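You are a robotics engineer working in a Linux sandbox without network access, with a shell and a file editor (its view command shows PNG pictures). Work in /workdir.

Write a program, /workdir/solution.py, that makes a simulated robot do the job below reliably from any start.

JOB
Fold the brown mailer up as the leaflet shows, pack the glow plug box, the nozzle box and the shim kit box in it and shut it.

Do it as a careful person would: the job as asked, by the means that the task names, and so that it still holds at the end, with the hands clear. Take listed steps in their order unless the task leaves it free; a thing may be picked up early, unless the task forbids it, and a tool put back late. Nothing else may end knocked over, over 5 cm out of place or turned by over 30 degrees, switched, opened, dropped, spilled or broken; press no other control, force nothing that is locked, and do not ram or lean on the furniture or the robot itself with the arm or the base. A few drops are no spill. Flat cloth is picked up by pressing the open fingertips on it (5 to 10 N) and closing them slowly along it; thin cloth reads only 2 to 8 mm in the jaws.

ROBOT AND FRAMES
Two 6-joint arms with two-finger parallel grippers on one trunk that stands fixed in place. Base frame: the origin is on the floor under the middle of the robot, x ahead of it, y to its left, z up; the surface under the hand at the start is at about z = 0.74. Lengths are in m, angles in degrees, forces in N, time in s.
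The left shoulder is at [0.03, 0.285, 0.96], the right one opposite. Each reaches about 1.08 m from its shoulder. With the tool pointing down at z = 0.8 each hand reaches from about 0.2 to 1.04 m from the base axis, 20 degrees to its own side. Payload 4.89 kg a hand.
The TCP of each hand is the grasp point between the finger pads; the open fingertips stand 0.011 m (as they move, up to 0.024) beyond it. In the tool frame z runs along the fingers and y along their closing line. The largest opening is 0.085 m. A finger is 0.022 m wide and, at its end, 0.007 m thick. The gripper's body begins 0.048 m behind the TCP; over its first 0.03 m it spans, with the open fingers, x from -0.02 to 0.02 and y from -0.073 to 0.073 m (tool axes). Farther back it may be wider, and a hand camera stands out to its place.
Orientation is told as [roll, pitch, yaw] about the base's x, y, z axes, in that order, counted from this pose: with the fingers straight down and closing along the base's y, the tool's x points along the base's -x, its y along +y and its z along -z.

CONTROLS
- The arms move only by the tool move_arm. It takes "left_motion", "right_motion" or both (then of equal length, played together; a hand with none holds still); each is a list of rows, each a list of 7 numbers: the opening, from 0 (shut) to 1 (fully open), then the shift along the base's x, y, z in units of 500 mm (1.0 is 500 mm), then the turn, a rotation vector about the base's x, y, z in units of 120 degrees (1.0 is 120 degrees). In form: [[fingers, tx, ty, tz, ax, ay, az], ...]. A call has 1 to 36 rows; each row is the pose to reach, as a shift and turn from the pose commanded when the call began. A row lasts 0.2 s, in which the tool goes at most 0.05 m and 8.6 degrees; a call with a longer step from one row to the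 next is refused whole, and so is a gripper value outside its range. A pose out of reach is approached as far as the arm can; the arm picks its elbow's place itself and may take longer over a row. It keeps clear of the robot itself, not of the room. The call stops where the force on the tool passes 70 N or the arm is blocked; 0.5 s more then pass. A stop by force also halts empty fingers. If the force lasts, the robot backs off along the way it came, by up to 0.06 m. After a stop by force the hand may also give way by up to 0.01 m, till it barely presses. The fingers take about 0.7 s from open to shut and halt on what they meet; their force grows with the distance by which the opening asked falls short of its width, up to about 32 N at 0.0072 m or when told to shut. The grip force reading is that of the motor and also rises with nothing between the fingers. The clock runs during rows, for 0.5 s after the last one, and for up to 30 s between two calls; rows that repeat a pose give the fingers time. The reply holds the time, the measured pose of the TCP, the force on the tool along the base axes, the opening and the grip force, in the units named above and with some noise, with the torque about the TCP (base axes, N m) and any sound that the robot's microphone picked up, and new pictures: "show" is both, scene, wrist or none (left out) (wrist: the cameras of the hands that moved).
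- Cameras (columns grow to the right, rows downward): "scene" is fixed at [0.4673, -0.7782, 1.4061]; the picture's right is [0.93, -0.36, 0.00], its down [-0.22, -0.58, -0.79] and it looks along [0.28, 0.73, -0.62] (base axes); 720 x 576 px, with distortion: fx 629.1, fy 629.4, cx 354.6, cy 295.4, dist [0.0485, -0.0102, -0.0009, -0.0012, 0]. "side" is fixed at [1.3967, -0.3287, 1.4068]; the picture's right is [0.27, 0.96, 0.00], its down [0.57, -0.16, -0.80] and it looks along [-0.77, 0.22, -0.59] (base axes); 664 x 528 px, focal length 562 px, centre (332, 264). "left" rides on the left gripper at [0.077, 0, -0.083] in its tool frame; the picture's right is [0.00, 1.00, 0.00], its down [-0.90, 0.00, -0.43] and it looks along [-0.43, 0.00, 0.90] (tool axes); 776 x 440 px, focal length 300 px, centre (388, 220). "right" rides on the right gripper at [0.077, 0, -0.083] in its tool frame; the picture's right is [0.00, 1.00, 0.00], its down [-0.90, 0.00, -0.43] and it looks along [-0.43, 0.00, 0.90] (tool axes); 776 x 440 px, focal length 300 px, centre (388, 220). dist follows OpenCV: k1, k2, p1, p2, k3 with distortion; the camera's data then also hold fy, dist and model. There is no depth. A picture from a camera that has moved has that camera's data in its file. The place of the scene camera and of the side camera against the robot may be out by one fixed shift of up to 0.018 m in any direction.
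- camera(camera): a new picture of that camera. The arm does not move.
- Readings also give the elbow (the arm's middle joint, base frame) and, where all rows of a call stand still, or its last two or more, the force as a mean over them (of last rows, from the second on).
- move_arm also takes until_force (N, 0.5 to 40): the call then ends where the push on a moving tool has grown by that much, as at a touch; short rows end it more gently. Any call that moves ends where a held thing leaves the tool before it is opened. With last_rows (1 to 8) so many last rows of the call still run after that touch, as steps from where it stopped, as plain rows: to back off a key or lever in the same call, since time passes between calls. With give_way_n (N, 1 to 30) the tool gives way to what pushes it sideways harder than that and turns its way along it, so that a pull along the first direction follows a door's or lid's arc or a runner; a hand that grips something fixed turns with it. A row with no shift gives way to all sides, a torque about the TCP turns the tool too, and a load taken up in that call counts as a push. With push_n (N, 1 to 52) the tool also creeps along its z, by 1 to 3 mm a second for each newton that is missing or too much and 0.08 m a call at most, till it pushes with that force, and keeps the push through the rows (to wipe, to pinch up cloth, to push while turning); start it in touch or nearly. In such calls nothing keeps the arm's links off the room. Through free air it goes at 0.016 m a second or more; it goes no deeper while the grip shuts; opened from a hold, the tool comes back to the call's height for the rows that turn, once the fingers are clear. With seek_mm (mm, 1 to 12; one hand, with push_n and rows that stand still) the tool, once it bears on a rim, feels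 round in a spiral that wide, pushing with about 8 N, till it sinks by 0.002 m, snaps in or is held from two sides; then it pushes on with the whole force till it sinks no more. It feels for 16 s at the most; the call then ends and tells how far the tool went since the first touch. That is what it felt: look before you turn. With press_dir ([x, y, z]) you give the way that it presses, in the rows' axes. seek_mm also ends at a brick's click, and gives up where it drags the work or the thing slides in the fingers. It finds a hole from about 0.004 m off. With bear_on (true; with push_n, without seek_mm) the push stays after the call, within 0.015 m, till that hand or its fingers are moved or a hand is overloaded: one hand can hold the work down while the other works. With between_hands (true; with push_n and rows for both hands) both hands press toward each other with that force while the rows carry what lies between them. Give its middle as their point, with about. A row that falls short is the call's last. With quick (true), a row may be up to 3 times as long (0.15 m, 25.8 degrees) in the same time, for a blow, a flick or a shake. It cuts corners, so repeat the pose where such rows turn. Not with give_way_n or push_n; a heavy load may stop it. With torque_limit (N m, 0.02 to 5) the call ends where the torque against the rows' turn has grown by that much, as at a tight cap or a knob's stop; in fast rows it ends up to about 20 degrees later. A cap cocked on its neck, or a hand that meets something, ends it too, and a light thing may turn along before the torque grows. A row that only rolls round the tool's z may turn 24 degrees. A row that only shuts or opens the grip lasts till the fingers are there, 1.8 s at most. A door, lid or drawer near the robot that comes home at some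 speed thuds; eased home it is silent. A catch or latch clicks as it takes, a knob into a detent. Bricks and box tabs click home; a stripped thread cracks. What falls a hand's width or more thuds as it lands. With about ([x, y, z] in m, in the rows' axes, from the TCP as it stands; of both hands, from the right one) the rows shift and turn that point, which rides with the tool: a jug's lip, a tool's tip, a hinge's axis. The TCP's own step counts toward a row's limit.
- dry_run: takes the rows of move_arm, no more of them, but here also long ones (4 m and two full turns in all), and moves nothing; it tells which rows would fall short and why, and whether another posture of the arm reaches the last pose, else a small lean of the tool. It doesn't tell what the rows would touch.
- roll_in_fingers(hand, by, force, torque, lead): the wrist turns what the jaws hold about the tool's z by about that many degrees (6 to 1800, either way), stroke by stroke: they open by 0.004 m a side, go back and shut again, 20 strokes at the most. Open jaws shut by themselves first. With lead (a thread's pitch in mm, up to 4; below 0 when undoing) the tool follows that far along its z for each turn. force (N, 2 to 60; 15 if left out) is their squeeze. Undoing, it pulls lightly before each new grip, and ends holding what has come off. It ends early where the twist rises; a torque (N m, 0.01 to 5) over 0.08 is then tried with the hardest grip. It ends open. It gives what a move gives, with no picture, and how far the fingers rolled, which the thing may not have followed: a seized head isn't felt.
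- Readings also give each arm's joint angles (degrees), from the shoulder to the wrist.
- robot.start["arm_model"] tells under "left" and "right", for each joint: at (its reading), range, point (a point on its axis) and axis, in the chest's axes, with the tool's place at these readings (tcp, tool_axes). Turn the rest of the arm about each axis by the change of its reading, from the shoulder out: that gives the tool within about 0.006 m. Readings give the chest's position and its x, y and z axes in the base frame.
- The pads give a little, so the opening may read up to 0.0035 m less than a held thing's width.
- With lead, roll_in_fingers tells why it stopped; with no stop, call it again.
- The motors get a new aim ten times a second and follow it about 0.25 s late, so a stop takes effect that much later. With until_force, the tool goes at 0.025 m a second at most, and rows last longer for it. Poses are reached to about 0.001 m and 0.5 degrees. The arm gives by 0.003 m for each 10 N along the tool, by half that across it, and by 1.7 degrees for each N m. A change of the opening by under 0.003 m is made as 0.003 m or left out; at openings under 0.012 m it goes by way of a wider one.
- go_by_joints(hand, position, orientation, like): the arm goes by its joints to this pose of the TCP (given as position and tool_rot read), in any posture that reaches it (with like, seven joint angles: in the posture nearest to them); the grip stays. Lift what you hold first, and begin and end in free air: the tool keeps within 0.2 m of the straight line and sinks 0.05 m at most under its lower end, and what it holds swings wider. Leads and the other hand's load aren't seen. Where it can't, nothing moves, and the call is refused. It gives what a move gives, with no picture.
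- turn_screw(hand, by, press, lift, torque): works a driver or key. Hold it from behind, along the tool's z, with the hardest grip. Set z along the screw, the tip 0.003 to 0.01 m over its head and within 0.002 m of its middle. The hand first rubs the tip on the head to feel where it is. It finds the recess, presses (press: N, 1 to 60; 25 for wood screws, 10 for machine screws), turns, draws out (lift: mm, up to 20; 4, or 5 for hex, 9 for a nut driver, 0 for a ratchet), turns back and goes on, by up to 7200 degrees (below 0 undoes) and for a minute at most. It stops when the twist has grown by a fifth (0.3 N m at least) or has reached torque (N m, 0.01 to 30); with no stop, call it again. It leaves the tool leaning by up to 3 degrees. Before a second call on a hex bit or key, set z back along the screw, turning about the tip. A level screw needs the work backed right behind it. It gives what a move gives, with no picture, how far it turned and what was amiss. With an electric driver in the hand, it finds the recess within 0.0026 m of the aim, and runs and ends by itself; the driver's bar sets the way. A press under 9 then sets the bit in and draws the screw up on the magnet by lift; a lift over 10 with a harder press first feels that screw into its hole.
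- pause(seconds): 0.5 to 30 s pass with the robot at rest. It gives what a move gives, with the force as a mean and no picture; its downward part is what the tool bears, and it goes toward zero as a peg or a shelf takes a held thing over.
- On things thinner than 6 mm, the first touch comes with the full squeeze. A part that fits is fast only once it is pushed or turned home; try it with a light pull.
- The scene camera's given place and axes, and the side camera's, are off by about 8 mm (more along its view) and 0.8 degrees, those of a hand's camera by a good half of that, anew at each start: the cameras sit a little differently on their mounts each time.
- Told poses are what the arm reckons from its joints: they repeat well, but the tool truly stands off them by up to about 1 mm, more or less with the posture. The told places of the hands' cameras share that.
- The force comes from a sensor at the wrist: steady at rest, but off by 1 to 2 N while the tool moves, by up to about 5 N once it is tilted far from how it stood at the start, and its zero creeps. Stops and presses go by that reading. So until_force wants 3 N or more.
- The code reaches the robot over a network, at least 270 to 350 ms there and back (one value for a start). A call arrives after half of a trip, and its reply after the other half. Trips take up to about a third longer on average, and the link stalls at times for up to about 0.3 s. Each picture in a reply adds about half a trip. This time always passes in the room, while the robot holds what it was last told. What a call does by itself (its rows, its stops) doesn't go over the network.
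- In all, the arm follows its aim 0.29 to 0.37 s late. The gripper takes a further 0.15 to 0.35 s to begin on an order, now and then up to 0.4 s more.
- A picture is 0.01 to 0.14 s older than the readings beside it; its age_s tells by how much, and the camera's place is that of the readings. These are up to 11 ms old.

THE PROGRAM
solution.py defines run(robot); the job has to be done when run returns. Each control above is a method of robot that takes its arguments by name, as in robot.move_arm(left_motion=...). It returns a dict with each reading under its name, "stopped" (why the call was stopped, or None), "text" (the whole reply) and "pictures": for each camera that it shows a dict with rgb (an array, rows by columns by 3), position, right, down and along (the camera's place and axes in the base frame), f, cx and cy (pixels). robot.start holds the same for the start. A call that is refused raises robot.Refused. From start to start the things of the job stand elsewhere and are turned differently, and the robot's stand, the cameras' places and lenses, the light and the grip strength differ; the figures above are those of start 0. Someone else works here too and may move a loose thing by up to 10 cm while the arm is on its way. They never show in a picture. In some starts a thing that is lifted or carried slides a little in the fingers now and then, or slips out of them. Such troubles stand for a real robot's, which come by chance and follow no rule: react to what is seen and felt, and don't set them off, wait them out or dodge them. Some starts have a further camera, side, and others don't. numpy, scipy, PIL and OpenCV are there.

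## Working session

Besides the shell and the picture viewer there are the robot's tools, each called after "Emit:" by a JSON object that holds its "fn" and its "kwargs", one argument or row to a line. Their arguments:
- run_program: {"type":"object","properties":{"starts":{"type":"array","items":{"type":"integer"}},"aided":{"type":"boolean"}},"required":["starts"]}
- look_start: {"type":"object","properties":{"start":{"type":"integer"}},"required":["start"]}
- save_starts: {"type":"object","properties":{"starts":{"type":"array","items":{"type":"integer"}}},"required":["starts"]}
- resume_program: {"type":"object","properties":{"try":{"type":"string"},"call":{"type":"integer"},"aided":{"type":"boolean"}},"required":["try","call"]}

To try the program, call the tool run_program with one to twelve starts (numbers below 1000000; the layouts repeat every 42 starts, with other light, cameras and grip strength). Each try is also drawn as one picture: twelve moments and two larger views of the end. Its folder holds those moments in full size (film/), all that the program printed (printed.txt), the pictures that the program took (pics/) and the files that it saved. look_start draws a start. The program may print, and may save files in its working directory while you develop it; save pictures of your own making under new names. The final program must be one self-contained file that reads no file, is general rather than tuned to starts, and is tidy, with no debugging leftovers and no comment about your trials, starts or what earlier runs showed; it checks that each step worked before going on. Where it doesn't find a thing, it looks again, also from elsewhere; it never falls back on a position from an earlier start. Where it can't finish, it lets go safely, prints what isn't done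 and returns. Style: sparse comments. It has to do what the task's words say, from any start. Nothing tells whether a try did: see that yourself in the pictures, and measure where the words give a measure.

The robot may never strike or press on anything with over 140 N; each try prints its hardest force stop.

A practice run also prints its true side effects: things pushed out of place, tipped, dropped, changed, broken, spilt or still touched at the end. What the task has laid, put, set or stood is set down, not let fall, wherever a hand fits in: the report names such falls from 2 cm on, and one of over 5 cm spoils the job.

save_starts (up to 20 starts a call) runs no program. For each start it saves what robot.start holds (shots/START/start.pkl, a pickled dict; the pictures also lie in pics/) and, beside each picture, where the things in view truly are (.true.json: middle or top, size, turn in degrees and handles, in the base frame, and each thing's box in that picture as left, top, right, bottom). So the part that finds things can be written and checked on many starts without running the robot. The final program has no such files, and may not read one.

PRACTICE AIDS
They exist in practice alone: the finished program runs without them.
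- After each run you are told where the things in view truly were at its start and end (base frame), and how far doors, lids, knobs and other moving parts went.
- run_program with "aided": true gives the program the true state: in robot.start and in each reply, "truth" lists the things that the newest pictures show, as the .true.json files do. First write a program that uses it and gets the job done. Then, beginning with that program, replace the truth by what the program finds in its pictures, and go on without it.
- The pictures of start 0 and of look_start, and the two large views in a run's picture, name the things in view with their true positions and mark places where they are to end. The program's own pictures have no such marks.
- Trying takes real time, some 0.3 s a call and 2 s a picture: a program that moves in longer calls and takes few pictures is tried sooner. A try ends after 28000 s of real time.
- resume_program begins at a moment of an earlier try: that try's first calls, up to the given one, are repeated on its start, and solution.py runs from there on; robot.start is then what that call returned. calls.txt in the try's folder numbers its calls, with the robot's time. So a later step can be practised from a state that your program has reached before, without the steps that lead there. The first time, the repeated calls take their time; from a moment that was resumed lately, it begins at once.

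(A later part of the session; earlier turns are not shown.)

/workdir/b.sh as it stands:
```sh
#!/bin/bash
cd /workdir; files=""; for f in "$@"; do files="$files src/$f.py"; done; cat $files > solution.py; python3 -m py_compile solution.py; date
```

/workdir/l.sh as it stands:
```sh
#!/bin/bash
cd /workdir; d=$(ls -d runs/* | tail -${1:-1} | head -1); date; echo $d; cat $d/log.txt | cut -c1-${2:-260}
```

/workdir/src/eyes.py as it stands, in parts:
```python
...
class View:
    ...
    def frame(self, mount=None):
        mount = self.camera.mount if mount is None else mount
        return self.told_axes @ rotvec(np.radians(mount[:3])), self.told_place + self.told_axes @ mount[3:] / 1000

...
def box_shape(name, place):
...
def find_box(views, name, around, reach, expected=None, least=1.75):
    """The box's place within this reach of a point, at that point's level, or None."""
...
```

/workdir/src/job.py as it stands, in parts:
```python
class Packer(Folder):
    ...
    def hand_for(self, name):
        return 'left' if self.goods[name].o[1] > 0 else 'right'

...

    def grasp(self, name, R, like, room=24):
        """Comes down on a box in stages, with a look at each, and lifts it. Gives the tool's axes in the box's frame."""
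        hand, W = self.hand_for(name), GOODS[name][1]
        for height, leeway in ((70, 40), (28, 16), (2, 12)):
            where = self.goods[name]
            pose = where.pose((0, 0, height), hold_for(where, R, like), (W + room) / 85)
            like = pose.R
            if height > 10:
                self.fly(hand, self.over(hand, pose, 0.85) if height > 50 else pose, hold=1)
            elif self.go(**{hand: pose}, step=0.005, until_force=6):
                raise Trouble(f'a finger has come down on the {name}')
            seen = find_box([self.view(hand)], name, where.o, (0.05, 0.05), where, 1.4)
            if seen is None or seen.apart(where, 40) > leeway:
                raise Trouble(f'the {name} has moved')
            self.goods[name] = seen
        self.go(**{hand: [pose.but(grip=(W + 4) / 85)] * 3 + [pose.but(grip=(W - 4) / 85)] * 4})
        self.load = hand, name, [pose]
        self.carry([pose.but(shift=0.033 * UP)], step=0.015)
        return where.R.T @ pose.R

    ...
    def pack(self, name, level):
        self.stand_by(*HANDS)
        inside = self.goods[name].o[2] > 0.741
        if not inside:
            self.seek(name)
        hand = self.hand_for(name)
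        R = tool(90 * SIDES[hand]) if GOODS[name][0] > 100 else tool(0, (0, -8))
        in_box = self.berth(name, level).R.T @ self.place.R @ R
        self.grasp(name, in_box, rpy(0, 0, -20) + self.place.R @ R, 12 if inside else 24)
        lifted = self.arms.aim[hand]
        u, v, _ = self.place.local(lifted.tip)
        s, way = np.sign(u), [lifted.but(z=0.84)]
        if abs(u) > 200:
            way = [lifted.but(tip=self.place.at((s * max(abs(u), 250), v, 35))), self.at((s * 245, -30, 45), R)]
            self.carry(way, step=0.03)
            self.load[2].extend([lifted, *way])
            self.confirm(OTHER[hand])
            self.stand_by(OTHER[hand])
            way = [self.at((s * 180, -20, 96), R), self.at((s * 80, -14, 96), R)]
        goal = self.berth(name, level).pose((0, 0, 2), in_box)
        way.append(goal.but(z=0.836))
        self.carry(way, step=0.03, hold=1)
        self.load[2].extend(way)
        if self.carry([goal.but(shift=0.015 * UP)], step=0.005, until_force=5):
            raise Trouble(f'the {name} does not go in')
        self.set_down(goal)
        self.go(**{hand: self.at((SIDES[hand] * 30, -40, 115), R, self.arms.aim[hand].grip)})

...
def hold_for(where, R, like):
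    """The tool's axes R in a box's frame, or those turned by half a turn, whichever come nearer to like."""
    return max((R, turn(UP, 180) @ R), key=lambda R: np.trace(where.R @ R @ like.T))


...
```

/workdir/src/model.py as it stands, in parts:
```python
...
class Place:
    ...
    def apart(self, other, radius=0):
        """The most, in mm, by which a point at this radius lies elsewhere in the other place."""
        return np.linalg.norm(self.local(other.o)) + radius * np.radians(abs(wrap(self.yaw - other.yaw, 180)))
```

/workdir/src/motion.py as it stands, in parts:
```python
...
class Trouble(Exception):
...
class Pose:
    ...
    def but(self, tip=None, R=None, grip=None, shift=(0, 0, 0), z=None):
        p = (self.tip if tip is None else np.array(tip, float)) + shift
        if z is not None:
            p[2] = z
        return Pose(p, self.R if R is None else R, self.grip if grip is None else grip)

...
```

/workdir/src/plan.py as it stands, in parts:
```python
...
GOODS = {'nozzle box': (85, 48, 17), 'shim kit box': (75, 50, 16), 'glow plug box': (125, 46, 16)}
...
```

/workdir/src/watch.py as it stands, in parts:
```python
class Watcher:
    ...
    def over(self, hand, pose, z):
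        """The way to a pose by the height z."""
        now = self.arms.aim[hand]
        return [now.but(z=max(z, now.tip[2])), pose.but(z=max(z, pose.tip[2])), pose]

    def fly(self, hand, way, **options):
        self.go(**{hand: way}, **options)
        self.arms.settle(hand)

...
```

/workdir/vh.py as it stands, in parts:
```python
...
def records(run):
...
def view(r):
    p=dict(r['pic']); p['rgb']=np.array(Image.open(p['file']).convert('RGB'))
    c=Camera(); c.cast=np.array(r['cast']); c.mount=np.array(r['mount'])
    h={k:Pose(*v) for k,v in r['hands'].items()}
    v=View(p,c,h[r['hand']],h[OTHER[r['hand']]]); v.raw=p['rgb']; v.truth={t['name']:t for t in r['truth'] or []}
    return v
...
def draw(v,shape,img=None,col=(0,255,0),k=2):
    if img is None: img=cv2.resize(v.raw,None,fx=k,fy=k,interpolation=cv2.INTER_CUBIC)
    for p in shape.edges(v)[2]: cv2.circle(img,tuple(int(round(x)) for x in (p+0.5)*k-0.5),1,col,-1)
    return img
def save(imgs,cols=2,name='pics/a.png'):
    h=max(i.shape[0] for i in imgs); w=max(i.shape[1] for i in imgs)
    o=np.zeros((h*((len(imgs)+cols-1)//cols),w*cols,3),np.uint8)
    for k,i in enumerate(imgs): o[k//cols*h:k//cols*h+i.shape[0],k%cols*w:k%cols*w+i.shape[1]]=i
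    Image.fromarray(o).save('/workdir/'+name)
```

```bash
cd /workdir && cat > v10.py <<'E'
from vh import *
R=records('042_start52'); imgs=[]
for n in (31,33):
    v=view(R[n]); t=v.truth['nozzle box']
    imgs.append(draw(v,box_shape('nozzle box',Place(*t['centre'][:2],t['yaw'],0.7428)),k=1)[:,150:630])
save(imgs,2)
E
python3 v10.py
```

```text
(no output)
```

View /workdir/pics/a.png

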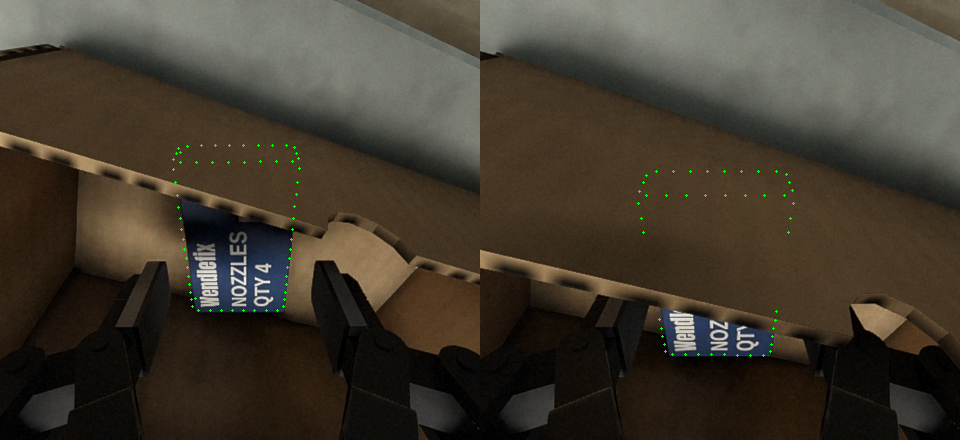

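```bash
cd /workdir && python3 - <<'E'
s=open('src/job.py').read()
old=s[s.index("    def grasp("):s.index("        self.go(**{hand: [pose.but(grip=(W + 4) / 85)] * 3")]
new='''    def grasp(self, name, R, like, inside=False):
        """Comes down on a box in stages, with a look at each, and lifts it. Gives the tool's axes in the box's frame."""
        hand, W = self.hand_for(name), GOODS[name][1]
        for height, leeway in ((70, 40), (28, 16), (2, 12)):
            where = self.goods[name]
            pose = where.pose((0, 0, height), hold_for(where, R, like), (W + (14 if inside else 24)) / 85)
            like = pose.R
            if height > 50 or height > 10 and not inside:
                self.fly(hand, self.over(hand, pose, 0.85) if height > 50 else pose, hold=1)
            elif self.go(**{hand: pose}, step=0.005, until_force=6):
                raise Trouble(f'a finger has met something at the {name}')
            if inside and height < 50:
                # From down here the front wall hides the box.
                continue
            seen = find_box([self.view(hand)], name, where.o, (0.05, 0.05), where, 1.4)
            if seen is None or seen.apart(where, 40) > leeway:
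                raise Trouble(f'the {name} has moved')
            self.goods[name] = seen
'''
s=s.replace(old,new).replace("self.place.R @ R, 12 if inside else 24)","self.place.R @ R, inside)")
open('src/job.py','w').write(s)
E
./b.sh motion model plan eyes watch fold job dbg res r2
```

```text
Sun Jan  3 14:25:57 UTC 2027
```

Emit:
{"fn": "resume_program", "kwargs": {
  "try": "041_start52",
  "call": 242,
  "aided": true
}}

```text
start 52: the program crashed; ended at 901 s after 150 calls; force stops 0; side effects: pk nozzle was dropped, not set down; pk shim kit was dropped, not set down; nozzle box was let fall 9 cm into its place; shim kit box was let fall 8 cm into its place; picture: runs/043_start52/film.png
truly, at the start (base frame, m): brown mailer middle [0.618, 0.0, 0.741], turned -83.0 degrees; glow plug box middle [0.819, 0.292, 0.748], turned -86.0 degrees; brown mailer inside top [0.622, 0.001, 0.743], turned -83.0 degrees; nozzle box middle [0.82, -0.201, 0.748], turned 106.0 degrees; shim kit box middle [0.736, -0.372, 0.748], turned -32.0 degrees; brown mailer left wall top middle [0.598, 0.174, 0.741], turned to 0.0 degrees (shut 90.0, open 0.0); brown mailer left outer wall middle [0.603, 0.134, 0.741], turned to -0.0 degrees (shut 90.0, open 0.0); brown mailer left inner wall middle [0.593, 0.213, 0.741], turned to 0.0 degrees (shut 90.0, open 0.0); brown mailer left front ear middle [0.513, 0.109, 0.741], turned to -0.0 degrees (shut 90.0, open 0.0); brown mailer left back ear middle [0.695, 0.13, 0.741], turned to 0.0 degrees (shut 90.0, open 0.0); brown mailer front wall middle [0.526, -0.011, 0.741], turned to -0.0 degrees (shut 90.0, open 0.0); brown mailer back wall middle [0.711, 0.011, 0.741], turned to -0.0 degrees (shut 90.0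, open 0.0); brown mailer left lid wing middle [0.788, 0.135, 0.741], turned to 0.0 degrees (shut 90.0, open 0.0); brown mailer right inner wall middle [0.644, -0.212, 0.741], turned to 0.0 degrees (shut 90.0, open 0.0); brown mailer right wall top middle [0.639, -0.173, 0.741], turned to 0.0 degrees (shut 90.0, open 0.0); brown mailer lid middle [0.802, 0.022, 0.741], turned to -0.0 degrees (shut 90.0, open 0.0)
truly, at the end (base frame, m): brown mailer middle [0.624, 0.117, 0.741], turned -89.0 degrees; glow plug box middle [0.772, 0.409, 0.748], turned 0.0 degrees; brown mailer inside top [0.628, 0.117, 0.743], turned -89.0 degrees; nozzle box middle [0.626, 0.118, 0.751], turned -179.0 degrees; shim kit box middle [0.634, 0.083, 0.764], turned 23.0 degrees; brown mailer tuck flap middle [0.682, 0.118, 0.957], turned to 1.0 degrees (shut 90.0, open 0.0); brown mailer left lid wing middle [0.68, 0.232, 0.869], turned to 0.0 degrees (shut 90.0, open 0.0); brown mailer right lid wing middle [0.683, 0.003, 0.869], turned to 0.1 degrees (shut 90.0, open 0.0); brown mailer right wall top middle [0.625, 0.022, 0.814], turned to 91.7 degrees (shut 90.0, open 0.0); brown mailer left wall top middle [0.623, 0.212, 0.814], turned to 94.1 degrees (shut 90.0, open 0.0); brown mailer lid middle [0.682, 0.118, 0.869], turned to 0.1 degrees (shut 90.0, open 0.0); brown mailer right front ear middle [0.594, 0.021, 0.777], turned to 89.5 degrees (shut 90.0, open 0.0); brown mailer right outer wall middle [0.625, 0.018, 0.778], turned to 89.6 degrees (shut 90.0, open 0.0); brown mailer left outer wall middle [0.623, 0.215, 0.778], turned to 89.6 degrees (shut 90.0, open 0.0); brown mailer right inner wall middle [0.625, 0.025, 0.778], turned to 87.8 degrees (shut 90.0, open 0.0);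 brown mailer left inner wall middle [0.623, 0.208, 0.778], turned to 85.3 degrees (shut 90.0, open 0.0)
truly, parts that move: brown mailer left wall top turns from 90 (shut) to 0 (open) degrees: 0 at the start, 0 to 94.5 on the way, 94.1 at the end; brown mailer left outer wall turns from 90 (shut) to 0 (open) degrees: -0 at the start, -0 to 89.6 on the way, 89.6 at the end; brown mailer left inner wall turns from 90 (shut) to 0 (open) degrees: 0 at the start, 0 to 85.3 on the way, 85.3 at the end; brown mailer left front ear turns from 90 (shut) to 0 (open) degrees: -0 at the start, -0 to 89.5 on the way, 89.5 at the end; brown mailer left back ear turns from 90 (shut) to 0 (open) degrees: 0 at the start, 0 to 89.5 on the way, 89.5 at the end; brown mailer front wall turns from 90 (shut) to 0 (open) degrees: -0 at the start, -0 to 89.9 on the way, 89.9 at the end; brown mailer back wall turns from 90 (shut) to 0 (open) degrees: -0 at the start, -0 to 89.4 on the way, 89.4 at the end; brown mailer left lid wing turns from 90 (shut) to 0 (open) degrees: 0 at the start, 0 to 0 on the way, 0 at the end
650 s: Trying again: INJECTED DROP
741 s: Trying again: INJECTED DROP
767 s: Trying again: not to be seen: shim kit box
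796 s: Trying again: not to be seen: shim kit box
826 s: Trying again: not to be seen: shim kit box
856 s: Trying again: not to be seen: shim kit box
887 s: Trying again: not to be seen: shim kit box
Traceback (most recent call last):
  File "solution.py", line 1627, in run
    job.fill()
    ~~~~~~~~^^
  File "solution.py", line 1367, in fill
    self.insist(f'the {name} is not packed', lambda views: self.is_packed(name, level, views), self.pack, name, level, tries=6)
    ~~~~~~~~~~~^^^^^^^^^^^^^^^^^^^^^^^^^^^^^^^^^^^^^^^^^^^^^^^^^^^^^^^^^^^^^^^^^^^^^^^^^^^^^^^^^^^^^^^^^^^^^^^^^^^^^^^^^^^^^^^^
  File "solution.py", line 1351, in insist
    raise Trouble(what)
<run_path>.Trouble: the shim kit box is not packed
```

```bash
cd /workdir; ./l.sh 1 170 | grep -v "confirm/look"
```

```text
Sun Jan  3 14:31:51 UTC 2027
runs/043_start52
 622 BOX v7 fill/pack/grasp nozz (820,-203,105.7) 0.95+1.00 err[-1.8  0.1 -0.3]
 624 BOX v9 fill/pack/grasp nozz (821,-203,105.7) 1.00+1.00 err[-2.1  0.  -0.3]
 627 BOX v11 fill/pack/grasp nozz (820,-203,105.7) 0.72+1.00 err[-2.5  0.3 -0.3]
 650 PRINT Trying again: INJECTED DROP
 660 LOOK v25 fill/look (625,117,270.6) 0.78 err[ 0.1  0.8 -0. ] 
 660 BOX v25 fill/is_packed nozz (623,106,377.3) 0.85+0.87 err[-1.3 -0.1 -0.7]
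 667 BOX v29 fill/pack/grasp nozz (625,107,377.8) 0.92+0.80 err[-3.  -0.8 -0.2]
 698 LOOK v43 fill/look (625,117,270.6) 0.75 err[-0.1  0.9 -0. ] 
 698 BOX v43 fill/is_packed nozz (628,117,0.3) 0.91+0.96 err[-2.2  0.7 -0.7]
 714 BOX v51 fill/pack/grasp shim (737,-374,148.1) 0.75+1.00 err[ 1.4 -1.1  0.1]
 716 BOX v53 fill/pack/grasp shim (736,-374,148.0) 0.61+1.00 err[ 1.3 -1.2  0. ]
 718 BOX v55 fill/pack/grasp shim (737,-374,148.1) 0.35+0.86 err[ 1.4 -1.1  0.1]
 741 PRINT Trying again: INJECTED DROP
 750 LOOK v69 fill/look (625,117,270.6) 0.79 err[-0.1  1.  -0. ] 
 750 BOX v69 fill/is_packed shim None 0.44+0.67 true(634,83,23.0) z0.764 tilt 21 VISION MISS
 758 BOX v73 pack/seek/survey shim None 0.61+0.51 true(634,83,23.0) z0.764 tilt 21
 762 BOX v76 pack/seek/survey shim None 0.63+0.59 true(634,83,23.0) z0.764 tilt 21
 767 BOX v79 pack/seek/survey shim None 0.42+0.21 true(634,83,23.0) z0.764 tilt 21
 767 PRINT Trying again: not to be seen: shim kit box
 780 LOOK v85 fill/look (625,117,270.6) 0.77 err[-0.1  0.8 -0. ] 
 780 BOX v85 fill/is_packed shim None 0.46+0.63 true(634,83,23.0) z0.764 tilt 21 VISION MISS
 787 BOX v89 pack/seek/survey shim None 0.60+0.51 true(634,83,23.0) z0.764 tilt 21
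 792 BOX v92 pack/seek/survey shim None 0.62+0.58 true(634,83,23.0) z0.764 tilt 21
 796 BOX v95 pack/seek/survey shim None 0.42+0.43 true(634,83,23.0) z0.764 tilt 21
 796 PRINT Trying again: not to be seen: shim kit box
 809 LOOK v101 fill/look (625,117,270.5) 0.77 err[ 0.   0.9 -0. ] 
 809 BOX v101 fill/is_packed shim None 0.44+0.65 true(634,83,23.0) z0.764 tilt 21 VISION MISS
 817 BOX v105 pack/seek/survey shim None 0.58+0.51 true(634,83,23.0) z0.764 tilt 21
 821 BOX v108 pack/seek/survey shim None 0.64+0.56 true(634,83,23.0) z0.764 tilt 21
 826 BOX v111 pack/seek/survey shim None 0.43+0.43 true(634,83,23.0) z0.764 tilt 21
 826 PRINT Trying again: not to be seen: shim kit box
 839 LOOK v117 fill/look (625,117,270.6) 0.78 err[ 0.1  0.9 -0. ] 
 839 BOX v117 fill/is_packed shim None 0.44+0.63 true(634,83,23.0) z0.764 tilt 21 VISION MISS
 847 BOX v121 pack/seek/survey shim None 0.58+0.51 true(634,83,23.0) z0.764 tilt 21
 851 BOX v124 pack/seek/survey shim None 0.62+0.56 true(634,83,23.0) z0.764 tilt 21
 856 BOX v127 pack/seek/survey shim None 0.40+0.40 true(634,83,23.0) z0.764 tilt 21
 856 PRINT Trying again: not to be seen: shim kit box
 869 LOOK v133 fill/look (625,117,270.6) 0.79 err[-0.  1. -0.] 
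 869 BOX v133 fill/is_packed shim None 0.46+0.57 true(634,83,23.0) z0.764 tilt 21 VISION MISS
 877 BOX v137 pack/seek/survey shim None 0.60+0.51 true(634,83,23.0) z0.764 tilt 21
 882 BOX v140 pack/seek/survey shim None 0.63+0.56 true(634,83,23.0) z0.764 tilt 21
 887 BOX v143 pack/seek/survey shim None 0.44+0.41 true(634,83,23.0) z0.764 tilt 21
 887 PRINT Trying again: not to be seen: shim kit box
 900 LOOK v149 fill/look (625,117,270.5) 0.77 err[ 0.1  1.1 -0. ] 
 900 BOX v149 fill/is_packed shim None 0.43+0.61 true(634,83,23.0) z0.764 tilt 21 VISION MISS
```

```bash
cd /workdir && ls && cat b.sh && wc -l src/*.py && cat src/r2.py && cat src/job.py
```

```text
__pycache__
all_truth.json
b.sh
cams.pkl
chk.py
data.py
fake.py
l.sh
lib0.py
m.py
mkres.py
old
pics
runs
shots
solution.py
src
start0
t1.py
t2.py
t3.py
t4.py
t5.py
t6.py
trace.pkl
v1.py
v10.py
v11.py
v12.py
v13.py
v2.py
v3.py
v4.py
v5.py
v6.py
v7.py
v8.py
v9.py
vh.py
vt.py
#!/bin/bash
cd /workdir; files=""; for f in "$@"; do files="$files src/$f.py"; done; cat $files > solution.py; python3 -m py_compile solution.py; date
  184 src/dbg.py
  340 src/eyes.py
  353 src/fold.py
  252 src/job.py
   98 src/model.py
  152 src/motion.py
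  107 src/plan.py
   10 src/r1.py
   38 src/r2.py
    9 src/res.py
   96 src/watch.py
 1639 total


FAULT = {'nozzle box': (12, -6, 20), 'shim kit box': (22, 4, 25), 'glow plug box': (24, 5, 10)}


@_wrap(Packer, 'carry')
def _w_carry(old, self, way, **options):
    touched = old(self, way, **options)
    hand, name, _ = self.load
    if options.get('hold') == 1 and options.get('step') == 0.03 and name in FAULT:
        du, dv, yaw = FAULT.pop(name)
        pose = self.arms.aim[hand]
        pose = pose.but(shift=self.way([du / 1000, dv / 1000, 0]), R=turn(UP, yaw) @ pose.R)
        self.go(**{hand: pose}, hold=1)
        self.go(**{hand: [pose.but(grip=pose.grip + 0.12)] * 4 + [pose] * 4})
        raise Trouble('INJECTED DROP')
    return touched


SHUTFAULT = [True]


@_wrap(Arms, 'move')
def _w_move(old, A, *a, **k):
    r = old(A, *a, **k)
    if SHUTFAULT and callers().endswith('shut') and k.get('step') == 0.008 and isinstance(k.get('left'), list):
        SHUTFAULT.pop()
        pose = A.aim['left']
        old(A, left=[pose.but(grip=1)] * 4 + [pose.but(grip=1, shift=-0.07 * pose.R[:, 2])], step=0.01)
        raise Trouble('INJECTED SHUT FAULT')
    return r


def run(robot):
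    job = restore(robot)
    job.fill()
    job.close()
    print('done')


class Packer(Folder):
    def __init__(self, robot):
        super().__init__(robot)
        self.load = None

    def hand_for(self, name):
        return 'left' if self.goods[name].o[1] > 0 else 'right'

    def crowded(self, point, margin=0.0):
        """Whether the standing lid or a wall leaves the hand no room there."""
        u, v, _ = self.place.local(point) / 1000
        return self.angles['back'] > 20 and abs(u) < (0.235 if v > -0.03 else 0.18) + margin and v > -0.135 - margin

    def can_take(self, point, margin=0.0):
        return handy(point, margin) and not self.crowded(point, margin)

    def pull_in(self, name):
        """Draws a box along the table under a leaning finger, to where a hand can take it."""
        table, hand, start = Table(), self.hand_for(name), self.goods[name].o
        if self.angles['back'] < 20:
            table.take_blank(self.place)
        else:
            table.take(self.place.at(rectangle(-115, 115, -70, 130)))
        shift, (u, v, _) = pulling_shift(name, table, self.goods, self.can_take), self.place.local(start)

        def finger(s, height):
            point = start + s * shift + UP * (GOODS[name][2] + height) / 1000
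            if start[1] < -0.3:
                R = tool(90, (-np.degrees(np.arcsin(np.clip((-0.29 - point[1]) / 0.266, 0.17, 0.82))), 0))
            elif self.crowded(start) and v > -60:
                R = tool(90, (40 * np.sign(u), 0))
            else:
                R = tool(0, (0, -25))
            pads = FINGERS @ (HOME.R @ R).T / 1000
            return Pose(point - pads[pads[:, 2] < pads[:, 2].min() + 1e-4].mean(0), HOME.R @ R)

        above = finger(0, 20)
        self.fly(hand, self.over(hand, above.but(shift=-0.1 * above.R[:, 2]), 0.86) + [above])
        self.go(**{hand: finger(0, -2.5)}, step=0.005, hold=1)
        self.go(**{hand: [finger(s, -2.5) for s in np.linspace(0, 1, 8)]}, step=0.012, hold=1)
        self.go(**{hand: [finger(1, 10), finger(1, 60)]}, step=0.02)

    def carry(self, way, **options):
        hand, name, _ = self.load
        grip = self.arms.aim[hand].grip
        touched = self.go(**{hand: [p.but(grip=grip) for p in way]}, carrying=True, **options)
        if not self.holds():
            raise Trouble(f'the {name} has slipped from the fingers')
        return touched

    def holds(self):
        hand, name, _ = self.load
        return abs(self.arms.width(hand) - GOODS[name][1]) < 2.2

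    def grasp(self, name, R, like, inside=False):
        """Comes down on a box in stages, with a look at each, and lifts it. Gives the tool's axes in the box's frame."""
        hand, W = self.hand_for(name), GOODS[name][1]
        for height, leeway in ((70, 40), (28, 16), (2, 12)):
            where = self.goods[name]
            pose = where.pose((0, 0, height), hold_for(where, R, like), (W + (14 if inside else 24)) / 85)
            like = pose.R
            if height > 50 or height > 10 and not inside:
                self.fly(hand, self.over(hand, pose, 0.85) if height > 50 else pose, hold=1)
            elif self.go(**{hand: pose}, step=0.005, until_force=6):
                raise Trouble(f'a finger has met something at the {name}')
            if inside and height < 50:
                # From down here the front wall hides the box.
                continue
            seen = find_box([self.view(hand)], name, where.o, (0.05, 0.05), where, 1.4)
            if seen is None or seen.apart(where, 40) > leeway:
                raise Trouble(f'the {name} has moved')
            self.goods[name] = seen
        self.go(**{hand: [pose.but(grip=(W + 4) / 85)] * 3 + [pose.but(grip=(W - 4) / 85)] * 4})
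        self.load = hand, name, [pose]
        self.carry([pose.but(shift=0.033 * UP)], step=0.015)
        return where.R.T @ pose.R

    def set_down(self, pose):
        hand = self.load[0]
        self.carry([pose.but(shift=0.01 * UP)], step=0.02)
        self.carry([pose], step=0.004, hold=1)
        self.load, loose = None, pose.but(grip=self.arms.aim[hand].grip + 13 / 85)
        self.go(**{hand: [loose] * 4 + [loose.but(z=0.85)]}, step=0.02)

    def park(self, name):
        spot = parking_place(name, self.place, self.goods)
        R = self.grasp(name, tool(-90), rpy())
        goal = spot.pose((0, 0, 2), hold_for(spot, R, rpy() + self.arms.aim[self.load[0]].R))
        self.carry([goal.but(z=0.775)], step=0.03)
        self.set_down(goal)

    def berth(self, name, level):
        """The small boxes lie from front to back, the long one across them."""
        long_box = GOODS[name][0] > 100
        x, y, z = self.place.at((0, -10 if long_box else 4, level))
        return Place(x, y, self.place.yaw + (0 if long_box else 90), z)

    def seek(self, name):
        """Finds a box on the table and sees to it that a hand can take it."""
        for _ in range(4):
            self.survey([name])
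            self.stand_by(*HANDS)
            if self.can_take(self.goods[name].o):
                return
            if np.all(np.abs(self.place.local(self.goods[name].o)[:2]) < (100, 60)):
                raise Trouble(f'the {name} lies awry in the mailer')
            self.pull_in(name)
        raise Trouble(f'the {name} is out of reach')

    def pack(self, name, level):
        self.stand_by(*HANDS)
        inside = self.goods[name].o[2] > 0.741
        if not inside:
            self.seek(name)
        hand = self.hand_for(name)
        R = tool(90 * SIDES[hand]) if GOODS[name][0] > 100 else tool(0, (0, -8))
        in_box = self.berth(name, level).R.T @ self.place.R @ R
        self.grasp(name, in_box, rpy(0, 0, -20) + self.place.R @ R, inside)
        lifted = self.arms.aim[hand]
        u, v, _ = self.place.local(lifted.tip)
        s, way = np.sign(u), [lifted.but(z=0.84)]
        if abs(u) > 200:
            way = [lifted.but(tip=self.place.at((s * max(abs(u), 250), v, 35))), self.at((s * 245, -30, 45), R)]
            self.carry(way, step=0.03)
            self.load[2].extend([lifted, *way])
            self.confirm(OTHER[hand])
            self.stand_by(OTHER[hand])
            way = [self.at((s * 180, -20, 96), R), self.at((s * 80, -14, 96), R)]
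        goal = self.berth(name, level).pose((0, 0, 2), in_box)
        way.append(goal.but(z=0.836))
        self.carry(way, step=0.03, hold=1)
        self.load[2].extend(way)
        if self.carry([goal.but(shift=0.015 * UP)], step=0.005, until_force=5):
            raise Trouble(f'the {name} does not go in')
        self.set_down(goal)
        self.go(**{hand: self.at((SIDES[hand] * 30, -40, 115), R, self.arms.aim[hand].grip)})

    def is_packed(self, name, level, views):
        berth = self.berth(name, level)
        seen = find_box(views, name, berth.o, (0.04, 0.07), berth)
        self.goods[name] = seen or Place(0, 0, 0)
        if seen is None:
            return False
        u, v, _ = self.place.local(footprint(name, seen)).T
        return np.abs(u).max() < 80 and v.min() > -46 and np.abs(berth.local(seen.o)).max() < 18

    def withdraw(self):
        """Puts back a box that is still held and takes the hands off the work, the holding one last."""
        if self.load and self.holds():
            first, *way = self.load[2]
            self.carry(way[::-1] + [first.but(shift=0.033 * UP)], step=0.03)
            self.set_down(first)
        self.load = None
        for hand in (OTHER[self.holder], self.holder):
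            pose = self.arms.aim[hand]
            if pose.tip[2] < 0.85 or self.place.local(pose.tip)[1] > 20 or 1.2 < self.arms.width(hand) < 20:
                self.let_go(hand)
            self.stand_by(hand)


def hold_for(where, R, like):
    """The tool's axes R in a box's frame, or those turned by half a turn, whichever come nearer to like."""
    return max((R, turn(UP, 180) @ R), key=lambda R: np.trace(where.R @ R @ like.T))


class Job(Packer):
    def attempt(self, step, *arguments):
        try:
            step(*arguments)
        except Trouble as trouble:
            print('Trying again:', trouble)
        self.withdraw()

    def bring_home(self):
        """Clears the ground that the folding needs and drags the blank to where both hands reach all of it."""
        for _ in range(20):
            views = self.survey(GOODS, blank=True)
            ground = needed_ground(self.place)
            in_the_way = [name for name, p in self.goods.items() if ground.room([footprint(name, p)])[0] < 0.009]
            by = abs(wrap(self.place.yaw - HOME.yaw))
            if in_the_way:
                self.attempt(self.park if handy(self.goods[in_the_way[0]].o) else self.pull_in, in_the_way[0])
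            elif self.place.apart(HOME) > 12 or by > 2.5:
                turn_later = by > 30 and np.linalg.norm(self.place.at(HUB) - HOME.at(HUB)) > 0.04
                self.attempt(self.drag, drag_way(self.place, 0 if turn_later else min(1.1, 92 / max(by, 1)), 1.06))
            elif self.calibrate(views):
                return
        raise Trouble('the blank does not come into place')

    def work(self, step, *arguments):
        """Does a step with the mailer in its place, and looks at what came of it."""
        if self.place.apart(HOME, 200) > 45:
            if self.angles['front'] < 60:
                self.bring_home()
            else:
                self.attempt(self.slide_home)
                self.look(*HANDS)
        self.attempt(step, *arguments)
        return self.look(*HANDS)

    def insist(self, what, done, step, *arguments, tries=4):
        if not any(done(self.work(step, *arguments)) for _ in range(tries)):
            raise Trouble(what)

    def square(self, *names, least=76):
        return all(least < self.angles[name] < 110 for name in names)

    def fold_tray(self):
        self.insist('the front wall does not stand', lambda _: self.square('front', least=72), self.fold_front)
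        self.insist('the back wall does not stand', lambda _: self.square('back', least=86.5 if self.back_bend < 162 else 80), self.fold_back, tries=6)
        for side in HANDS:
            self.insist(f'the {side} ears do not stay in', lambda _: self.square(side + ' front ear', side + ' back ear'), self.fold_ears, side)
        for side in HANDS[::-1]:
            self.insist(f'the {side} side does not latch', lambda _: side in self.latched and self.square(side + ' outer'), self.fold_side, side)

    def fill(self):
        level = CARD
        for name in sorted(GOODS, key=lambda name: (GOODS[name][0] > 100, abs(self.goods[name].o[1]))):
            self.insist(f'the {name} is not packed', lambda views: self.is_packed(name, level, views), self.pack, name, level, tries=6)
            level += GOODS[name][2]
            del self.goods[name]

    def close(self):
        for _ in range(4):
            if self.angles['lid'] > 12:
                self.insist('the lid does not open again', lambda _: self.angles['lid'] < 12, self.open_lid)
            for side in HANDS:
                if not self.square(side + ' wing'):
                    self.insist(f'the {side} wing does not stay in', lambda _: self.square(side + ' wing'), self.fold_wing, side)
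            self.work(self.shut)
            if self.square('lid', least=84) and self.square('flap', 'left wing', 'right wing'):
                return
        raise Trouble('the lid does not stay shut')


def run(robot):
    job = Job(robot)
    tasks = {'placing the blank': job.bring_home, 'folding the mailer up': job.fold_tray,
             'packing the boxes': job.fill, 'shutting the mailer': job.close}
    try:
        for name in list(tasks):
            tasks[name]()
            del tasks[name]
        print('The mailer is folded, packed and shut.')
    except Trouble as trouble:
        print(f'Not done: {", ".join(tasks)} ({trouble}).')
        try:
            job.withdraw()
        except Trouble as trouble:
            print(f'The hands may not be clear ({trouble}).')
```

```bash
cd /workdir && cat src/motion.py src/model.py src/plan.py
```

```text
import re
from functools import lru_cache

import cv2
import numpy as np
from scipy.spatial import ConvexHull
from scipy.spatial.transform import Rotation as Rot

DOWN = np.diag([-1.0, 1.0, -1.0])
HANDS = ('left', 'right')
OTHER = {'left': 'right', 'right': 'left'}
TIP = 0.024


class Trouble(Exception):
    pass


def unit(v):
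    v = np.asarray(v, float)
    return v / np.linalg.norm(v)


def rotvec(v):
    return cv2.Rodrigues(np.asarray(v, float))[0]


def turn(axis, degrees):
    return rotvec(unit(axis) * np.radians(degrees))


def rpy(roll=0.0, pitch=0.0, yaw=0.0):
    return Rot.from_euler('xyz', [roll, pitch, yaw], degrees=True).as_matrix() @ DOWN


def angles_of(R):
    return Rot.from_matrix(R @ DOWN).as_euler('xyz', degrees=True)


class Pose:
    """Place of the shut fingertips, the tool's axes and the opening (0 to 1)."""

    def __init__(self, tip, R, grip=0.0):
        self.tip, self.R, self.grip = np.array(tip, float), np.array(R, float), float(grip)

    @property
    def tcp(self):
        return self.tip - TIP * self.R[:, 2]

    def but(self, tip=None, R=None, grip=None, shift=(0, 0, 0), z=None):
        p = (self.tip if tip is None else np.array(tip, float)) + shift
        if z is not None:
            p[2] = z
        return Pose(p, self.R if R is None else R, self.grip if grip is None else grip)

    def toward(self, other, s):
        w = Rot.from_matrix(other.R @ self.R.T).as_rotvec()
        return Pose(self.tip + s * (other.tip - self.tip), rotvec(s * w) @ self.R,
                    self.grip + s * (other.grip - self.grip))

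    def row_to(self, other):
        return [float(np.clip(other.grip, 0, 1)), *((other.tcp - self.tcp) / 0.5).tolist(),
                *(Rot.from_matrix(other.R @ self.R.T).as_rotvec(degrees=True) / 120).tolist()]

    def rows_to(self, other, step, spin):
        d = max(np.linalg.norm(other.tcp - self.tcp), np.linalg.norm(other.tip - self.tip))
        a = np.degrees(Rot.from_matrix(other.R @ self.R.T).magnitude())
        return max(1, int(np.ceil(max(d / step, a / spin) - 1e-6)))


class Arms:
    def __init__(self, robot):
        self.robot = robot
        self.last = robot.start
        self.aim = {}
        self.clicks = 0
        for h in HANDS:
            self.aim[h] = self.measured(h)
            if self.aim[h].grip < 0.03:
                self.aim[h].grip = 0.0

    def measured(self, hand):
        R = rpy(*self.last[hand + '_tool_rot'])
        grip = np.clip(self.last[hand + '_width'] / 0.085, 0, 1)
        return Pose(np.array(self.last[hand + '_position']) + TIP * R[:, 2], R, grip)

    def force(self, hand):
        return np.array(self.last[hand + '_contact_force'], float)

    def width(self, hand):
        return 1000 * self.last[hand + '_width']

    def resync(self, hand, press_dir=None):
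        """After a stop or a push the aim is where the tool stands plus what the arm gives under its load."""
        m, f = self.measured(hand), self.force(hand)
        z = m.R[:, 2]
        give = 0.00015 * (f + (f @ z) * z)
        if press_dir is not None and abs(press_dir[2]) > 0.9:
            give = -0.0005 * f[2] * np.array(press_dir)
        self.aim[hand] = m.but(shift=-give, grip=self.aim[hand].grip)

    def move(self, left=None, right=None, step=0.04, spin=8.0, hold=0, carrying=False, **options):
        """Each hand gets a pose or a list of them; the lists are played in step. Tells whether a touch ended the move."""
        ways = {h: (w if isinstance(w, list) else [w]) for h, w in zip(HANDS, (left, right)) if w is not None}
        rows, at = [], {h: self.aim[h] for h in ways}
        for i in range(max(len(w) for w in ways.values())):
            to = {h: w[min(i, len(w) - 1)] for h, w in ways.items()}
            n = max(at[h].rows_to(to[h], step, spin) for h in ways)
            rows += [{h: at[h].toward(to[h], (k + 1) / n) for h in ways} for k in range(n)]
            at = to
        rows += [at] * hold
        while rows:
            played, rows = rows[:36], rows[36:]
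            stop = self.play(played, options)
            if stop and 'left the tool' in stop and not carrying:
                # Card that snaps away between the fingers ends the call, too.
                row = re.search(r'row (\d+)', stop)
                rows = played[min(int(row[1]) if row else 36, len(played) - 1):] + rows
                return self.move(**{h: [r[h] for r in rows] for h in ways}, step=step, spin=spin, **options)
            if stop and 'until_force' in options and 'limit' not in stop:
                return True
            if stop:
                raise Trouble(stop)
        return False

    def play(self, rows, options):
        motion = {h + '_motion': [self.aim[h].row_to(r[h]) for r in rows] for h in rows[0]}
        try:
            self.last = self.robot.move_arm(**motion, **options)
        except self.robot.Refused as refusal:
            raise Trouble(f'a move was refused: {refusal}')
        self.clicks += str(self.last.get('heard', '')).count('click')
        stop = self.last['stopped']
        for h, pose in rows[-1].items():
            self.aim[h] = pose
            short = np.linalg.norm(self.measured(h).tip - pose.tip) > 0.02 + 0.001 * np.linalg.norm(self.force(h))
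            if short and not stop and 'push_n' not in options:
                stop = f'the {h} hand fell short of its aim'
        if stop or 'push_n' in options:
            for h in rows[0]:
                self.resync(h, options.get('press_dir'))
        return stop

    def settle(self, *hands):
        """In free air: takes out what the tool stands off its aim."""
        for _ in range(2):
            goals = {h: self.aim[h] for h in hands if self.measured(h).rows_to(self.aim[h], 0.0012, 0.8) > 1}
            if not goals:
                break
            for h in goals:
                self.aim[h] = self.measured(h).but(grip=goals[h].grip)
            self.move(**goals, hold=1)


# The mailer's own frame, in mm: u to the right, v from the front wall to the lid, z up from the table.
CARD = 2.8
SIDES = {'left': -1, 'right': 1}


def mirrored(half):
    return half + [(-u, v) for u, v in half[::-1]]


def make_panels():
    """name: (parent, a point on the crease, the way from the crease to the free edge, outline when flat)"""
    panels = {
        'floor': (None, (0, 0), (1, 0), mirrored([(98.3, -56.5), (98.3, 56.5)])),
        'front': ('floor', (0, -56.5), (0, -1), mirrored([(4, -119.5), (9, -123), (11, -129.5), (95, -129.5), (95, -56.5)])),
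        'back': ('floor', (0, 56.5), (0, 1), mirrored([(95, 56.5), (95, 129.6)])),
        'lid': ('back', (0, 129.6), (0, 1), mirrored([(87.6, 129.6), (87.6, 239.2)])),
        'flap': ('lid', (0, 239.2), (0, 1), mirrored([(83, 239.2), (83, 286), (81, 294), (77, 300), (71, 304), (63, 305.5)])),
    }
    ear = [(95, 59.5), (145, 59.5), (148, 62.5), (148, 111.5), (124, 124.5), (95, 127.3)]
    wing = [(87.6, 131.5), (100, 134), (115, 141), (130, 153), (142, 167), (151, 179), (151, 210), (87.6, 232)]
    for side, s in SIDES.items():
        for name, parent, crease, outline in (
                ('front ear', 'front', 95, [(u, -v) for u, v in ear]),
                ('back ear', 'back', 95, ear),
                ('wing', 'lid', 87.4, wing),
                ('outer', 'floor', 98.3, [(98.3, -56.5), (110, -57.8), (171.3, -57.8), (171.3, 57.8), (110, 57.8), (98.3, 56.5)]),
                ('top', side + ' outer', 171.3, [(171.3, -54), (178.1, -54), (178.1, 54), (171.3, 54)]),
                ('inner', side + ' top', 178.1, [(178.1, -54), (250, -51), (250, 51), (178.1, 54)])):
            panels[side + ' ' + name] = (parent, (s * crease, 0), (s, 0), [(s * u, v) for u, v in outline])
    return panels


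PANELS = make_panels()
UP = np.array([0.0, 0.0, 1.0])


def panel_frame(name, angles):
    """Turn Q and shift t that take a point of the flat panel to its folded place."""
    parent, crease, way, _ = PANELS[name]
    if parent is None:
        return np.eye(3), np.zeros(3)
    Qp, tp = panel_frame(parent, angles)
    Q = turn(np.cross([*way, 0], UP), angles.get(name, 0.0))
    c = np.array([*crease, CARD / 2])
    return Qp @ Q, Qp @ (c - Q @ c) + tp


def on_panel(name, angles, u, v, z=CARD / 2):
    Q, t = panel_frame(name, angles)
    return Q @ [u, v, z] + t


def tool(spin=0.0, lean=(0.0, 0.0)):
    """Tool axes in the mailer's frame: spun about the vertical, then its top leant toward (u, v) by so many degrees."""
    R = rpy(0, 0, 90 + spin)
    return rotvec(np.radians(np.cross(UP, [*lean, 0]))) @ R


FINGERS = np.array([(x * a, y * b, -h) for a in (-1, 0, 1) for b in (-1, 0, 1) for x, y, hs in
                    ((11, 5.5, np.arange(0, 38)), (7.5, 12.5, np.arange(7, 42))) for h in hs])


def shortening(width):
    """How far the fingertips draw back as the jaws open to this width."""
    return np.interp(width, [26, 51, 68, 85], [0, 3.2, 6.3, 11.5])


def behind(name, angles, u, v, R, gap=0.0):
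    """Place of the shut fingertips under (u, v) of a panel when the fingers just touch its outside."""
    Q, t = panel_frame(name, angles)
    points = FINGERS @ R.T @ Q + [u, v, 0]
    outline = np.array(PANELS[name][3])
    under = np.all((points[:, :2] >= outline.min(0)) & (points[:, :2] <= outline.max(0)), axis=1)
    return Q @ [u, v, -points[under, 2].max() - gap] + t


def wrap(a, period=360):
    return (a + period / 2) % period - period / 2


class Place:
    def __init__(self, x, y, yaw, z=0.74):
        self.o, self.yaw, self.R = np.array([x, y, z], float), float(yaw), turn(UP, yaw)

    def at(self, p):
        return self.o + np.asarray(p, float) @ self.R.T / 1000

    def local(self, p):
        return (np.asarray(p) - self.o) @ self.R * 1000

    def pose(self, p, R, grip=0.0):
        return Pose(self.at(p), self.R @ R, grip)

    def apart(self, other, radius=0):
        """The most, in mm, by which a point at this radius lies elsewhere in the other place."""
        return np.linalg.norm(self.local(other.o)) + radius * np.radians(abs(wrap(self.yaw - other.yaw, 180)))


HOME = Place(0.625, 0.12, -90)
HUB = (0, 55, 0)
GOODS = {'nozzle box': (85, 48, 17), 'shim kit box': (75, 50, 16), 'glow plug box': (125, 46, 16)}
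LEAFLET = [(0.80, -0.07), (1.3, -0.07), (1.3, -0.8), (0.80, -0.8)]
COLOURS = {'nozzle box': 'blue', 'shim kit box': 'white', 'glow plug box': 'yellow'}


def rectangle(u0, u1, v0, v1):
    return [(u0, v0, 0), (u1, v0, 0), (u1, v1, 0), (u0, v1, 0)]


def footprint(name, place, room=0):
    L, W, _ = GOODS[name]
    return place.at(rectangle(-L / 2, L / 2, -W / 2 - room, W / 2 + room))


def drag_way(place, turning=1.0, moving=1.0):
    """Places on the blank's way home: sideways, away from the leaflet, then ahead, then round."""
    def about(hub, yaw):
        return Place(*(hub - Place(0, 0, yaw).at(HUB))[:2], yaw)

    start = place.at(HUB)
    goal, by = start + moving * (HOME.at(HUB) - start), turning * wrap(HOME.yaw - place.yaw)
    corner = np.array([min(start[0], goal[0]), goal[1], goal[2]])
    way = [about(p, place.yaw) for a, b in ((start, corner), (corner, goal))
           for p in np.linspace(a, b, 2 + int(np.linalg.norm(b - a) / 0.012))[1:]]
    return [place] + way + [about(goal, place.yaw + a) for a in np.linspace(0, by, 2 + int(abs(by) / 3))[1:]]


def viewpoint(place, target, heading, tilt, distance):
    """The pose in which the hand's camera has the target in clear view, looking toward the heading (0 is along v)."""
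    Q = turn(UP, heading)
    R = Q @ tool(0, (0, 13 - tilt))
    eye = target - distance * Q @ turn([1, 0, 0], tilt) @ -UP
    return place.pose(eye + R @ [-77, 0, 107], R, 1.0)


class Table:
    """A plan view in which places are marked as taken."""
    CELL, CORNER = 0.004, np.array([0.0, -1.0])

    def __init__(self):
        self.free = np.ones((500, 400), np.uint8)

    def cells(self, points):
        return np.round((np.asarray(points)[..., :2] - self.CORNER) / self.CELL).astype(np.int32)

    def take(self, outline):
        cv2.fillPoly(self.free, [self.cells(outline)], 0)

    def take_blank(self, place):
        for *_, outline in PANELS.values():
            self.take(place.at([(u, v, 0) for u, v in outline]))

    def room(self, outlines):
        """The gap between each outline and what is taken."""
        gaps = cv2.distanceTransform(self.free, cv2.DIST_L2, 5) * self.CELL
        a = np.asarray(outlines)
        b, s = np.roll(a, 1, axis=-2), np.linspace(0, 1, 10)[:, None, None, None]
        c = self.cells(a + s * (b - a))
        return gaps[c[..., 1].clip(0, 499), c[..., 0].clip(0, 399)].min(axis=(0, 2))


def needed_ground(place):
    table = Table()
    for p in drag_way(place):
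        table.take_blank(p)
    for zone in ((-335, 335, -65, 35), (-225, 225, -200, 170), (-290, 0, 235, 320)):
        table.take(HOME.at(rectangle(*zone)))
    return table


def handy(point, margin=0.0):
    """Whether a hand can take a box there from above: in reach, and with the right arm clear of the door beside it."""
    x, y, _ = point
    return np.hypot(x - 0.06, abs(y) - 0.42) < 0.862 - margin and y > margin - 0.318 - 0.7 * np.clip(x - 0.62, 0, 0.14)


def with_others(table, name, goods):
    table.take(LEAFLET)
    for other, place in goods.items():
        if other != name:
            table.take(footprint(other, place, 25))
    return table


def parking_place(name, place, goods):
    table = with_others(needed_ground(place), name, goods)
    ys = np.arange(0.2, 0.445, 0.01) if goods[name].o[1] > 0 else np.arange(-0.40, -0.15, 0.01)
    spots = [Place(x, y, yaw) for x in np.arange(0.57, 0.905, 0.01) for y in ys for yaw in (0, 90) if handy((x, y, 0), 0.008)]
    room = np.minimum(table.room([footprint(name, p) for p in spots]), table.room([footprint(name, p, 20) for p in spots]) + 0.012)
    far = np.array([np.linalg.norm(p.o - goods[name].o) for p in spots])
    return spots[np.argmax(np.minimum(room, 0.028) - 0.02 * far)]


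def pulling_shift(name, table, goods, good):
    """A short and free way that takes a box to a good place."""
    table, start = with_others(table, name, goods), goods[name]
    shifts = [d * turn(UP, a)[:, 0] for a in range(75, 286, 15) for d in np.arange(0.03, 0.36, 0.015)]
    shifts = [s for s in shifts if good(start.o + s, 0.025) and (start.o + s)[1] * start.o[1] > 0
              and (start.o + s)[0] > min(0.56, start.o[0] - 0.001)]
    if not shifts:
        raise Trouble(f'there is no room for the {name}')
    room = np.min([table.room([footprint(name, start) + k * s for s in shifts]) for k in (0.4, 0.7, 1)], axis=0)
    return shifts[np.argmax(np.minimum(room, 0.02) - 0.06 * np.linalg.norm(shifts, axis=1))]
```

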